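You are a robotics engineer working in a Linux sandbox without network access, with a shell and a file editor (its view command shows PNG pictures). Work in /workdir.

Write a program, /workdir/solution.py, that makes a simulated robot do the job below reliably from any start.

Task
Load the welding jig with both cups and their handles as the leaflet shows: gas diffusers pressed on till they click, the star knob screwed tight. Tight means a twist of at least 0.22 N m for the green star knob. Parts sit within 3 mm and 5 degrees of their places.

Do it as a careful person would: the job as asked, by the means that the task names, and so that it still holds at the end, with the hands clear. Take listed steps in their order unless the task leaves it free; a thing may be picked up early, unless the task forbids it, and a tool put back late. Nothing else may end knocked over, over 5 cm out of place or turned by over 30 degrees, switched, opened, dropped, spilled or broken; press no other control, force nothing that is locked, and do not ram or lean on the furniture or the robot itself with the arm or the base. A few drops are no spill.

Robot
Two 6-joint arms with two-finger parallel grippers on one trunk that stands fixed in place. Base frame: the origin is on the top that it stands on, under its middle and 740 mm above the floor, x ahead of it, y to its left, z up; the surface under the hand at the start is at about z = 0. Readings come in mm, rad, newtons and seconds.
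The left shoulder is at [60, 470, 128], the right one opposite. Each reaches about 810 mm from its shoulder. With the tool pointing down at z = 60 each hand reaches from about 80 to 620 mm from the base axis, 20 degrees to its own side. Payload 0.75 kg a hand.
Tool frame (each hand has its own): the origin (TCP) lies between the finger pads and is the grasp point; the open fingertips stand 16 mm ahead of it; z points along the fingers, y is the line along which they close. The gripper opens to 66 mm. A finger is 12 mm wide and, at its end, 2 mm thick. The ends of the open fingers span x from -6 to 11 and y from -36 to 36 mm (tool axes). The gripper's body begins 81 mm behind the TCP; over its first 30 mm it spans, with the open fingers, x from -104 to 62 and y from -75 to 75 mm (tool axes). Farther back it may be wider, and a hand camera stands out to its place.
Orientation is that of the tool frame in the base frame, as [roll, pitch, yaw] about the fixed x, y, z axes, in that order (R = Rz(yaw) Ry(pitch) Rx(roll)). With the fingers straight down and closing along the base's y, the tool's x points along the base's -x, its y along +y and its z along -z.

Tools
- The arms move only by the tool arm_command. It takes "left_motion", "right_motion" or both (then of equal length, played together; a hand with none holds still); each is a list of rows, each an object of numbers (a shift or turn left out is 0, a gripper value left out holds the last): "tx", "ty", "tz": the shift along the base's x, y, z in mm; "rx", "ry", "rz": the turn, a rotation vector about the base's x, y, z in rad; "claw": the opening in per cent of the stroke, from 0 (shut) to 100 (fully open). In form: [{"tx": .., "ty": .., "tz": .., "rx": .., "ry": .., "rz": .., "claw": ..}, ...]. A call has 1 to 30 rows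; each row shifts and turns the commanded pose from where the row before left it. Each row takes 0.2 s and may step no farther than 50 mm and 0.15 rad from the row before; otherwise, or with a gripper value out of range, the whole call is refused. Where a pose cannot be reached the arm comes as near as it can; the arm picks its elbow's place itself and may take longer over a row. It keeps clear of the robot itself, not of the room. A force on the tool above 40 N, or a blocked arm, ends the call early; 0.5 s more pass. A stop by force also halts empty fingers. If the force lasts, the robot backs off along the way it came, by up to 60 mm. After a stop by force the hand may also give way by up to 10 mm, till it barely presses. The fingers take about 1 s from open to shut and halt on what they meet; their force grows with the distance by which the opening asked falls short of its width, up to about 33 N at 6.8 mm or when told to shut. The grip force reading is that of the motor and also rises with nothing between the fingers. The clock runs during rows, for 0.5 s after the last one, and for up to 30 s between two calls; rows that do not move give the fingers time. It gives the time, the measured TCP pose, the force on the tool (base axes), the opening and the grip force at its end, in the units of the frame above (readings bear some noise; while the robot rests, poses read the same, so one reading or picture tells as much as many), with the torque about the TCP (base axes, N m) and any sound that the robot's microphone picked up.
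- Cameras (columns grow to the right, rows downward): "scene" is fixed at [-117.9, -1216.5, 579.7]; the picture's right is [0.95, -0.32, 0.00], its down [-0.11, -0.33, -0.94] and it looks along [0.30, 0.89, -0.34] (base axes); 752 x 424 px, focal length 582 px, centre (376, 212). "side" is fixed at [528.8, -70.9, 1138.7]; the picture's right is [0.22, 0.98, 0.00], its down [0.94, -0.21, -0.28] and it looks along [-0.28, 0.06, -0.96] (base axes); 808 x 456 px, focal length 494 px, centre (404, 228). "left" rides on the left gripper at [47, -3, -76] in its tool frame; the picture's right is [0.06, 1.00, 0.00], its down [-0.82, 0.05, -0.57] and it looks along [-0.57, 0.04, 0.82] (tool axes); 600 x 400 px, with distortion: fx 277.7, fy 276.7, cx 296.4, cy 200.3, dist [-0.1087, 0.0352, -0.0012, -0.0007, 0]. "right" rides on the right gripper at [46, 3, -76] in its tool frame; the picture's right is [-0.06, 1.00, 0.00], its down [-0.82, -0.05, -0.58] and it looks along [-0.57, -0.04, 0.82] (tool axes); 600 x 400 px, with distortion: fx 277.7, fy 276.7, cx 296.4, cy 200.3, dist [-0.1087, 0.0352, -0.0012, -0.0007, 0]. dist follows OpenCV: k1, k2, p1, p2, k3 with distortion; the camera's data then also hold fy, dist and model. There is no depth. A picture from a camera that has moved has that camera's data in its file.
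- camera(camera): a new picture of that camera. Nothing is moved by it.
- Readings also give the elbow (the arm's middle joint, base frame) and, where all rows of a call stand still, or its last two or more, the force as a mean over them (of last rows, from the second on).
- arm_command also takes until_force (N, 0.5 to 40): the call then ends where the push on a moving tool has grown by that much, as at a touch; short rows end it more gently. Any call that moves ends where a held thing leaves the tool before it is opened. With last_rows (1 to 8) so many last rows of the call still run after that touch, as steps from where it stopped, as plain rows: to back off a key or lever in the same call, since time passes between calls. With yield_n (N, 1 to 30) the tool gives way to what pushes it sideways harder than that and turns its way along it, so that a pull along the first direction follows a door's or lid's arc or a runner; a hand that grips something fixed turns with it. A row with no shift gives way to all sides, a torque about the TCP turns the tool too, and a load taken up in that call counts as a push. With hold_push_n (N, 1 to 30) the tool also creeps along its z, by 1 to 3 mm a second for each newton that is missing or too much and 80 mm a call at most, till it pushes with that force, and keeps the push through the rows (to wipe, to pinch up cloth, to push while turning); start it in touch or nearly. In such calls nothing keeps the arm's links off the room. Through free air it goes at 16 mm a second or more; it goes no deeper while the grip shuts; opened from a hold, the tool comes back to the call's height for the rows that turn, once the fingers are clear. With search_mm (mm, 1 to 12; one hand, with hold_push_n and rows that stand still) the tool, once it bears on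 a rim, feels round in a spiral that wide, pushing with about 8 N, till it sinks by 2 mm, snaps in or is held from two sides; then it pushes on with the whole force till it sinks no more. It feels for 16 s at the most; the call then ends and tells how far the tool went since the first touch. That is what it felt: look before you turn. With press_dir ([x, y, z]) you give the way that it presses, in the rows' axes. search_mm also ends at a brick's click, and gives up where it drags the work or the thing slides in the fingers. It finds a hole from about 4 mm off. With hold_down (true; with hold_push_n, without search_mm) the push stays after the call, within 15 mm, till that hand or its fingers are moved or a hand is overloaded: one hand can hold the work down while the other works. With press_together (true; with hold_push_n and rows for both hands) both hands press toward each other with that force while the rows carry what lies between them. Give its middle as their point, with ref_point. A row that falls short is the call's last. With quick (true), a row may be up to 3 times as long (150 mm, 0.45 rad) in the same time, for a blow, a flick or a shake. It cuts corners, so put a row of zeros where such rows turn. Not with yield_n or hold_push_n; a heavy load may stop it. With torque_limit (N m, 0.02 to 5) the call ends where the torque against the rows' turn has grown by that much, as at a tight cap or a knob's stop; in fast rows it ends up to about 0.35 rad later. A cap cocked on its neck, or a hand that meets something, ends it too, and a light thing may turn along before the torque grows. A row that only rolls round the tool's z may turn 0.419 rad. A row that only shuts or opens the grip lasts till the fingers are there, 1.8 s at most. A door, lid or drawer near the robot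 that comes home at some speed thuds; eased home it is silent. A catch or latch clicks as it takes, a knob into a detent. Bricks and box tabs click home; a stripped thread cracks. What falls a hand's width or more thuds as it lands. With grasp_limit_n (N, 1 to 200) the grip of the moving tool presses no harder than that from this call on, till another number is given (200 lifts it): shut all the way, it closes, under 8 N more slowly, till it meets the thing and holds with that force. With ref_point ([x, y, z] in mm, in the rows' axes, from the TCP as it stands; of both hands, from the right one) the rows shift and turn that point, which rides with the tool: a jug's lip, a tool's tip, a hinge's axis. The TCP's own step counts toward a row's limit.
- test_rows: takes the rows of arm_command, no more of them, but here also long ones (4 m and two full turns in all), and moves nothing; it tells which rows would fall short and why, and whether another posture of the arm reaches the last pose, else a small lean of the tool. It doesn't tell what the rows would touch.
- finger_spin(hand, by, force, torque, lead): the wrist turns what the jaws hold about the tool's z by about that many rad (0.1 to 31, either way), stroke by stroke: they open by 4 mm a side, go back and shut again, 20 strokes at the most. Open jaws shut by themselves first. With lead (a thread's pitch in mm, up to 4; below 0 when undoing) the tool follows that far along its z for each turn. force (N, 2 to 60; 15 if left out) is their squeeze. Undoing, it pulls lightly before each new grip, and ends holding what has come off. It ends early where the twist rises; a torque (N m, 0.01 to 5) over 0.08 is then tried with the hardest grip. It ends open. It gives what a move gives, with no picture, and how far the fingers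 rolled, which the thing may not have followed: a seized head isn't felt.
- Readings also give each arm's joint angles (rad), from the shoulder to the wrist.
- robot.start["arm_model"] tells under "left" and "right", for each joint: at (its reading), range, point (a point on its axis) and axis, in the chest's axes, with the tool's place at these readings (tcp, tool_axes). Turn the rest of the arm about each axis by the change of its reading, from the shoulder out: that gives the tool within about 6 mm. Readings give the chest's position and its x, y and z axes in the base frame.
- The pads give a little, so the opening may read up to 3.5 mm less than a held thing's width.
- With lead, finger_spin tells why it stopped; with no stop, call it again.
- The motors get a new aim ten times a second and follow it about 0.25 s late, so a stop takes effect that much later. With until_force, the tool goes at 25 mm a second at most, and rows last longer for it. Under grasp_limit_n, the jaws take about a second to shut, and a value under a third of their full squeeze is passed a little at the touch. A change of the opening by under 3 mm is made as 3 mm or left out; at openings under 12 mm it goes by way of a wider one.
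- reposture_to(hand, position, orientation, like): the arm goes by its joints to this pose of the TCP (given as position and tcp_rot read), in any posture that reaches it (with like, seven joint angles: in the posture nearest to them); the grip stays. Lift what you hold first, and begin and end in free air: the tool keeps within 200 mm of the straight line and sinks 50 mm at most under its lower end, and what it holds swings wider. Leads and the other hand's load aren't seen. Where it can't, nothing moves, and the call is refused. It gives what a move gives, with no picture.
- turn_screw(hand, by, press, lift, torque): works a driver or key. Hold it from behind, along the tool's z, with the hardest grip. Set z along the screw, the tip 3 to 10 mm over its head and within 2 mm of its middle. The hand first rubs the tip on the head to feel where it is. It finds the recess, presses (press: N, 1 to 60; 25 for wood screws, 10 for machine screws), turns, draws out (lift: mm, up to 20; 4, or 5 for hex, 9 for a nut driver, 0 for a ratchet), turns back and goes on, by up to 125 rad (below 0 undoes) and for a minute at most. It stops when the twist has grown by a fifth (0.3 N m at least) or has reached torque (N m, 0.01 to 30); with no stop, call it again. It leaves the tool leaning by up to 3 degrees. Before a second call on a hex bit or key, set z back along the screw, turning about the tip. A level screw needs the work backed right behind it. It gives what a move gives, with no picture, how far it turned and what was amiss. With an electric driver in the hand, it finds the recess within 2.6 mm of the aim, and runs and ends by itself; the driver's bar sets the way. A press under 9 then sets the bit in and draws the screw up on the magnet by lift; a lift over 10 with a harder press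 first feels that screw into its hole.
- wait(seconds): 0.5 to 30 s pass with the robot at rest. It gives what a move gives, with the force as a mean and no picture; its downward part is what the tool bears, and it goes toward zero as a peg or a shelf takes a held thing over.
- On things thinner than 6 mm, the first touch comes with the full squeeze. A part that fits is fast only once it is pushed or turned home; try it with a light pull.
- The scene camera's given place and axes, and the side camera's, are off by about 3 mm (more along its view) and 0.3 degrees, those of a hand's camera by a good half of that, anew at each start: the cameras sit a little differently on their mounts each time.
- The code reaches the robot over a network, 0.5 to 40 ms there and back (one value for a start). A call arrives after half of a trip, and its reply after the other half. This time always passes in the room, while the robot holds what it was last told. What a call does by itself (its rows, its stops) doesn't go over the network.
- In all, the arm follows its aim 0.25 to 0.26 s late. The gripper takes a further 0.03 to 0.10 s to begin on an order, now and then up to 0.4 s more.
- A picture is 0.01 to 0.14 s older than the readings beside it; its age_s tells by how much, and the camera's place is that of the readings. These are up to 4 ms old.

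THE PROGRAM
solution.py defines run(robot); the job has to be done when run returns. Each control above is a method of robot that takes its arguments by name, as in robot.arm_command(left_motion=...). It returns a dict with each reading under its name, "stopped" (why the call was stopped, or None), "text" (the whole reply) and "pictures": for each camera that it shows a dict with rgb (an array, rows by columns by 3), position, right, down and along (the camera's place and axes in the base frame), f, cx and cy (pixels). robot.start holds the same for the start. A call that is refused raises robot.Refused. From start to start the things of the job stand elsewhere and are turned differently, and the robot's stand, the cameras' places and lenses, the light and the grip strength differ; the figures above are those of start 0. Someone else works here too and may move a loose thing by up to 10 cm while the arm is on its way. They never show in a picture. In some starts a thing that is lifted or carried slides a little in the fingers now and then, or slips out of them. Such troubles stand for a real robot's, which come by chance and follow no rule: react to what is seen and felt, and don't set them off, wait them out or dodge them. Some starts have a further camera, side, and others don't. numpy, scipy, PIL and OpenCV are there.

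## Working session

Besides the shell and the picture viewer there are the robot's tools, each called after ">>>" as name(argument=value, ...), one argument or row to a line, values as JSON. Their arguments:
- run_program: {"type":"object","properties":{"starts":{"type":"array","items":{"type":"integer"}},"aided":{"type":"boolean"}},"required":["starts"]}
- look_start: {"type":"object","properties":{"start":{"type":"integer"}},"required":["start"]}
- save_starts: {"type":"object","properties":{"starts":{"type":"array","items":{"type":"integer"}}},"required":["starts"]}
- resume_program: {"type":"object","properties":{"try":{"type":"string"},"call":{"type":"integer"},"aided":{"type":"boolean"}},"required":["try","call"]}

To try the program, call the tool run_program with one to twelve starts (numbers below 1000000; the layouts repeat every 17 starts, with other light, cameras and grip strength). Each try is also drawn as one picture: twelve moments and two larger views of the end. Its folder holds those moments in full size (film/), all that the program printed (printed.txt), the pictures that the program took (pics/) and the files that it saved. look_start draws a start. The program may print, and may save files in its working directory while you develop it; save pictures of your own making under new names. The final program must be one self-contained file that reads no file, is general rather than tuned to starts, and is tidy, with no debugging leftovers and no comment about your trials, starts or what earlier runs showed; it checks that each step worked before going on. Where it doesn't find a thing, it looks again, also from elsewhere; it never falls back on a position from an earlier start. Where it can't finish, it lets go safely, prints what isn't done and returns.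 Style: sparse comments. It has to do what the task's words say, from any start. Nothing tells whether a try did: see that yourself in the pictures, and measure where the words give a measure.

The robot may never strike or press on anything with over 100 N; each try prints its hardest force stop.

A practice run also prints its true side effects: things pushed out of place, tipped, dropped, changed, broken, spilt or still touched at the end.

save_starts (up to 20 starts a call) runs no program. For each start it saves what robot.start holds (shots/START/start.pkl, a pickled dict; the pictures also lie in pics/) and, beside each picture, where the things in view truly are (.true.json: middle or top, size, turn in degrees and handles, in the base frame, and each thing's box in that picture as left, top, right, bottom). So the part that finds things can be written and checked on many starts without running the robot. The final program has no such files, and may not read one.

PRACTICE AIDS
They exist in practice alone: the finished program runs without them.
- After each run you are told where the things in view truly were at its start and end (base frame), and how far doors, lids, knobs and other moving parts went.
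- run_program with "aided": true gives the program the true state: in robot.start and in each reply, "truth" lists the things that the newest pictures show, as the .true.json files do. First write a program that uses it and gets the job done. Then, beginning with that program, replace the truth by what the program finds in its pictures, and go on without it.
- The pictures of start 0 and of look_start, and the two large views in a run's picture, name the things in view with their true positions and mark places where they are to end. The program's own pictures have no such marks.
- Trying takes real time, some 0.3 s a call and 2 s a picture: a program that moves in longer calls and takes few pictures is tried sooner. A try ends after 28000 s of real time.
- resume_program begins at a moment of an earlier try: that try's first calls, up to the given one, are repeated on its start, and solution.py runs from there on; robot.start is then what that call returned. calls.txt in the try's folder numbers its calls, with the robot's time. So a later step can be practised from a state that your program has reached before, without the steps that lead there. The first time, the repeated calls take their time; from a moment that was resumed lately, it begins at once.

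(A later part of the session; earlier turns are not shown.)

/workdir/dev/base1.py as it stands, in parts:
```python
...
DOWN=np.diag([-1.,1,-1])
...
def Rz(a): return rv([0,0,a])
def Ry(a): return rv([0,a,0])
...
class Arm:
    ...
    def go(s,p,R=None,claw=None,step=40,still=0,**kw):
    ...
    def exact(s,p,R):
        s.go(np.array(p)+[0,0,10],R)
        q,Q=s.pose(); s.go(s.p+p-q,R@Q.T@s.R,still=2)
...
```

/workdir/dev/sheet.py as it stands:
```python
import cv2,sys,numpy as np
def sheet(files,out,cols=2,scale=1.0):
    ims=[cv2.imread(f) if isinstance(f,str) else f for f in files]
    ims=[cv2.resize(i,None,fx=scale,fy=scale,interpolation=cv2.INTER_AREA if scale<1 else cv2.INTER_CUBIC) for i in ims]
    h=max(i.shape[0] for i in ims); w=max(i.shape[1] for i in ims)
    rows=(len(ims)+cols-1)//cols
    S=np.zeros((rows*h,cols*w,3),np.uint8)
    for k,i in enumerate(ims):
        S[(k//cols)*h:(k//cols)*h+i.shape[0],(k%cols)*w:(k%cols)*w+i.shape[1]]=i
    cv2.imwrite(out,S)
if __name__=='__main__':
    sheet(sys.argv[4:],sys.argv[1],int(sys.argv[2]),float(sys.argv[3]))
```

View /tmp/a.png

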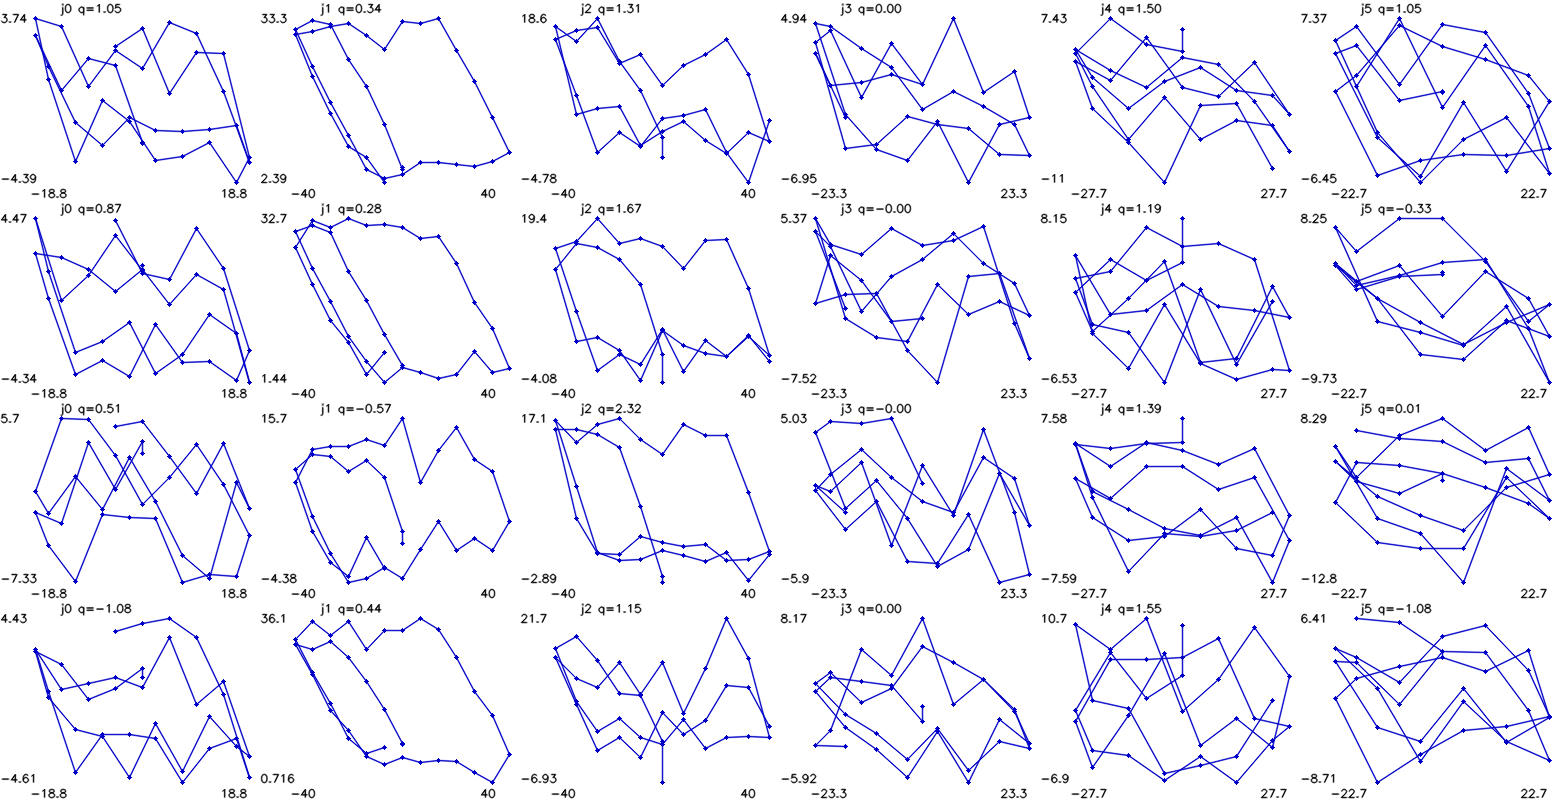

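```bash
cd /workdir; cat dev/base1.py > solution.py; cat >> solution.py <<'E'
def absolute(a,p,R):
    a.last=a.r.reposture_to(hand=a.side,position=[float(v) for v in p],orientation=[float(v) for v in Rot.from_matrix(R).as_euler('xyz')])
    a.p,a.R=np.array(p,float),R
def work(robot):
    A={s:Arm(robot,s) for s in('right','left')}
    l=A['left']; a=A['right']
    absolute(l,[300,400,280],DOWN)
    absolute(a,[300,-200,250],DOWN)
    def shot(a,p,R):
        try: a.exact(np.array(p,float),R); robot.camera(camera=a.side)
        except AssertionError: print('skip',p)
    a.go([290,-150,200],DOWN)
    shot(a,[290,-115,62],DOWN); shot(a,[310,-115,62],Rz(.5)@DOWN); shot(a,[305,-140,62],Rz(1.4)@DOWN)
    shot(a,[305,-145,110],Rz(1.5)@DOWN)
    shot(a,[305,-135,100],Rz(1.5)@Ry(-.6)@DOWN)
    shot(a,[295,-75,150],Rz(1.5)@Ry(-.8)@DOWN)
    shot(a,[245,-20,170],Rz(0)@Ry(-.6)@DOWN)
    shot(a,[240,-20,110],Rz(0)@Ry(-.7)@DOWN)
    shot(a,[240,-110,70],Rz(0)@Ry(-.7)@DOWN)
    a.go([240,-150,150],DOWN)
    for x,y,h,yaw in [(169,-290,53,0),(439,-176,30,.3),(361,-269,30,-.6),(497,-354,32,1.2),(357,-357,45,1.5)]:
        R=Rz(yaw)@DOWN
        a.go([x,y,150],R)
        shot(a,np.array([x,y,h+32])+R[:,0]*10,R)
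        a.go([x,y,150],R)
        if x>200:
            shot(a,np.array([x,y,max(h+20,65)])+R[:,0]*60,Rz(yaw)@Ry(-.85)@DOWN)
        a.go([x,y,150],R)
    a.go([300,-300,250],DOWN)
    for x,y,h,yaw in [(462,143,45,-.7),(265,147,20,-.3),(215,385,53,0),(410,20,22,-.9)]:
        R=Rz(yaw)@Ry(-.3)@DOWN
        l.go([x,y,170],R)
        shot(l,np.array([x,y,h+32])+R[:,0]*25,R)
        l.go([x,y,170],R)
    l.go([300,300,250],DOWN)
    a.go([300,-110,200],Rz(1.57)@Ry(-1.0)@DOWN)
    for yaw in (0,-1.57,-2.8):
        l.go([300,70,240],Rz(yaw)@DOWN,still=2)
        robot.camera(camera='right')
    l.go([300,70,240],DOWN,claw=0,still=6); robot.camera(camera='right'); robot.camera(camera='left')
    l.go([300,70,240],Rz(-1.57)@DOWN,still=2); robot.camera(camera='right')
E
```

```text
(no output)
```

>>> run_program(
  starts=[0],
  aided=true,
)

```text
start 0: the program ran to its end; ended at 122 s after 107 calls; force stops 0; side effects: none; picture: runs/007_start0/film.png
truly, at the start (base frame, mm): copper nest middle [162.0, 162.0, 9.0], turned 32.0 degrees; blue handle block middle [462.0, 143.0, 23.0], turned 159.0 degrees; small steel cup middle [285.0, 236.0, 31.0], turned 16.0 degrees; small cup handle middle [392.0, 301.0, 6.0], turned 47.0 degrees; red pressure disc middle [478.0, 313.0, 16.0], turned -73.0 degrees; copper nest middle [361.0, -269.0, 9.0], turned 174.0 degrees; blue handle block middle [357.0, -357.0, 23.0], turned -50.0 degrees; small steel cup middle [288.0, -368.0, 31.0], turned 104.0 degrees; small cup handle middle [462.0, -286.0, 6.0], turned -111.0 degrees; red pressure disc middle [497.0, -354.0, 16.0], turned 99.0 degrees; grey clamp bar middle [447.0, 11.0, 6.0], turned -135.0 degrees; brass collar middle [265.0, 147.0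, 6.0], turned -109.0 degrees; gas diffuser middle [215.0, 385.0, 27.0], turned -49.0 degrees; gas diffuser middle [169.0, -290.0, 27.0], turned -10.0 degrees; green star knob middle [439.0, -176.0, 12.0], turned 177.0 degrees; leaflet middle [653.0, -69.0, 133.0], turned -88.0 degrees
truly, at the end (base frame, mm): copper nest middle [162.0, 162.0, 9.0], turned 32.0 degrees; blue handle block middle [462.0, 143.0, 23.0], turned 159.0 degrees; small steel cup middle [285.0, 236.0, 31.0], turned 16.0 degrees; small cup handle middle [392.0, 301.0, 6.0], turned 47.0 degrees; red pressure disc middle [478.0, 313.0, 16.0], turned -73.0 degrees; copper nest middle [361.0, -269.0, 9.0], turned 174.0 degrees; blue handle block middle [357.0, -357.0, 23.0], turned -50.0 degrees; small steel cup middle [288.0, -368.0, 31.0], turned 104.0 degrees; small cup handle middle [462.0, -286.0, 6.0], turned -111.0 degrees; red pressure disc middle [497.0, -354.0, 16.0], turned 99.0 degrees; grey clamp bar middle [447.0, 11.0, 6.0], turned -135.0 degrees; brass collar middle [265.0, 147.0, 6.0], turned -109.0 degrees; gas diffuser middle [215.0, 385.0, 27.0], turned -49.0 degrees; gas diffuser middle [169.0, -290.0, 27.0], turned -10.0 degrees; green star knob middle [439.0, -176.0, 12.0], turned 177.0 degrees; leaflet middle [653.0, -69.0, 133.0], turned -88.0 degrees
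```

```bash
cd /workdir; python3 - <<'E'
import sys,glob,cv2,pickle,numpy as np
sys.path.insert(0,'dev')
from sheet import sheet
fs=sorted(f for f in glob.glob('runs/007_start0/pics/*.png') if '000_' not in f)
print([(i,f[-13:-4]) for i,f in enumerate(fs)])
sheet([fs[i] for i in (0,2,4,5,7,8)],'/tmp/a.png',3,1.0)
sheet([cv2.imread(f)[0:260,170:430] for f in fs[9:-6]],'/tmp/b.png',5,1.3)
sheet(fs[-6:],'/tmp/c.png',3,1.0)
E
```

```text
[(0, '007_right'), (1, '010_right'), (2, '014_right'), (3, '017_right'), (4, '021_right'), (5, '024_right'), (6, '028_right'), (7, '031_right'), (8, '034_right'), (9, '040_right'), (10, '047_right'), (11, '052_right'), (12, '058_right'), (13, '063_right'), (14, '069_right'), (15, '074_right'), (16, '080_right'), (17, '085_right'), (18, '/092_left'), (19, '/098_left'), (20, '/104_left'), (21, '/110_left'), (22, '116_right'), (23, '118_right'), (24, '121_right'), (25, '123_right'), (26, '/124_left'), (27, '127_right')]
```

View /tmp/a.png

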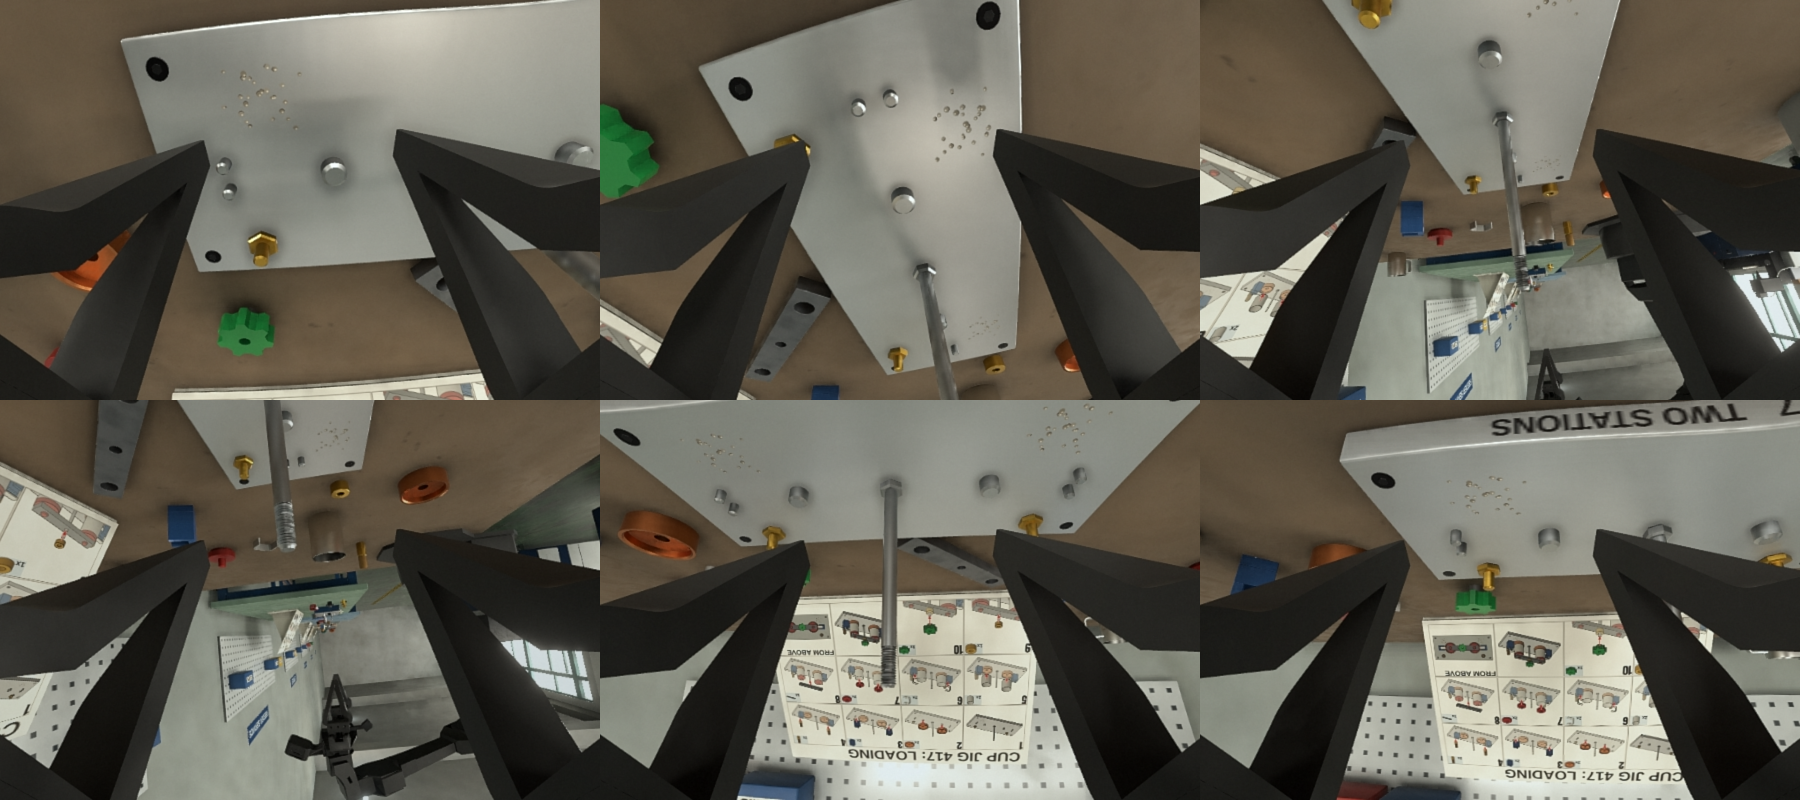

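View /tmp/b.png

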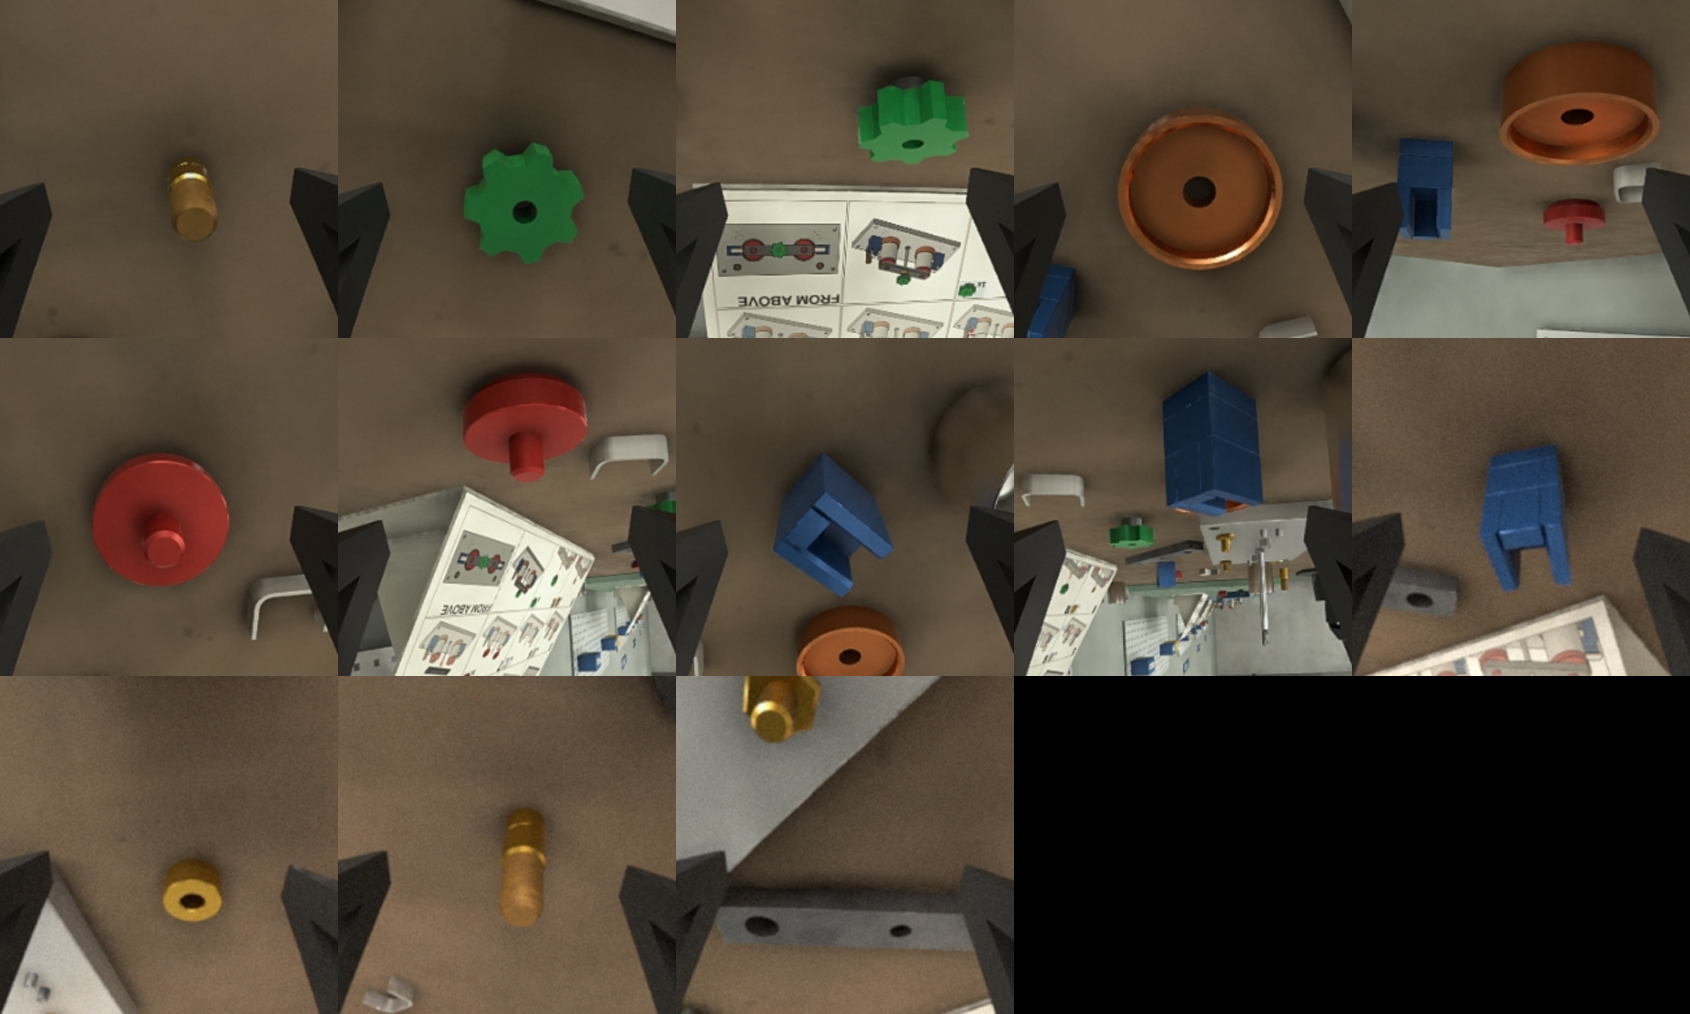

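View /tmp/c.png

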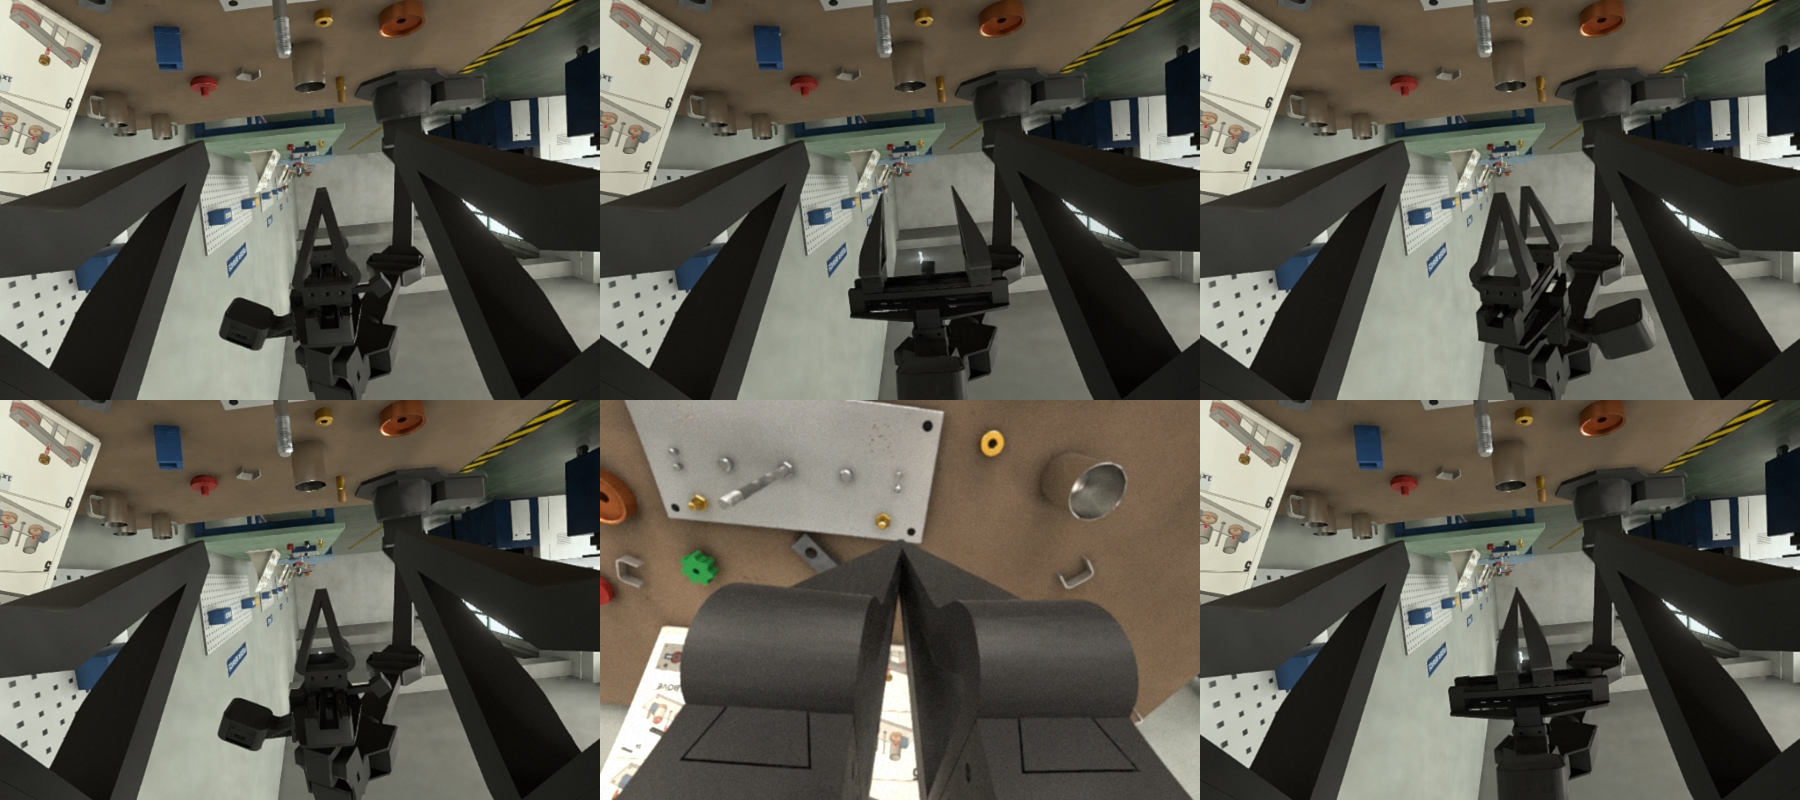

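```bash
cd /workdir; cat > dev/ba0.py <<'E'
import sys,json,glob; sys.path.insert(0,'dev')
from kin import *
from scipy.optimize import least_squares
np.set_printoptions(precision=2,suppress=True,linewidth=200)
from sheet import sheet
out=[]
for s in (1,2,4,0,7,8,9,10,11,12,13,14,15,16,3,5,6):
    c=pickle.load(open(f'shots/{s}/start.pkl','rb'))['pictures']['side']
    X,Y=np.meshgrid(np.arange(460,100,-1.),np.arange(260,-260,-1.),indexing='ij')
    P=np.stack([X,Y,X*0+12],-1)-c['position']
    u=P@c['right']/(P@c['along'])*c['f']+c['cx']-.5; v=P@c['down']/(P@c['along'])*c['f']+c['cy']-.5
    o=cv2.remap(c['rgb'],u.astype('f'),v.astype('f'),cv2.INTER_CUBIC).astype('f')
    g=cv2.GaussianBlur(o,(0,0),1); t=np.median(g.reshape(-1,3),0)
    m=((g[...,2]/t[2]>1.35)&(g[...,2]/g[...,0]>1.2*t[2]/t[0])).astype('u1')
    m=cv2.morphologyEx(m,cv2.MORPH_OPEN,np.ones((9,9)))
    cs=cv2.findContours(m,0,1)[0]
    if not cs: continue
    (a,b),(w,h),ang=cv2.minAreaRect(max(cs,key=cv2.contourArea))
    print(s,round(460-b),round(260-a),round(w,1),round(h,1),round(ang,1))
E
python3 dev/ba0.py; python3 - <<'E'
import cv2,sys
sys.path.insert(0,'/workdir/dev')
from sheet import sheet
R='/workdir/runs/007_start0/pics/'
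a=cv2.imread(R+'014_right.png'); b=cv2.imread(R+'034_right.png'); c=cv2.imread(R+'007_right.png')
sheet([a[50:125,90:190],a[0:75,350:450],a[70:145,225:325],b[20:95,125:225],b[120:195,235:335],c[200:275,185:285]],'/tmp/a.png',3,4.5)
E
```

```text
1 307 -102 289.0 134.0 -0.0
2 204 3 133.0 292.0 90.0
4 256 52 134.0 292.0 90.0
0 312 -49 131.0 290.0 90.0
7 304 -54 133.0 290.0 90.0
8 309 46 133.4 291.6 89.7
9 306 -3 131.0 198.0 90.0
10 311 -105 289.7 131.6 0.4
11 257 -97 134.0 290.0 90.0
12 257 -52 132.0 289.0 90.0
13 308 -134 134.0 250.0 90.0
14 208 47 132.0 290.0 90.0
15 268 102 293.0 143.6 0.5
16 210 53 133.7 291.3 89.8
3 266 -67 131.0 158.0 90.0
5 260 -78 130.0 258.0 90.0
6 259 -50 143.9 294.0 89.7
```

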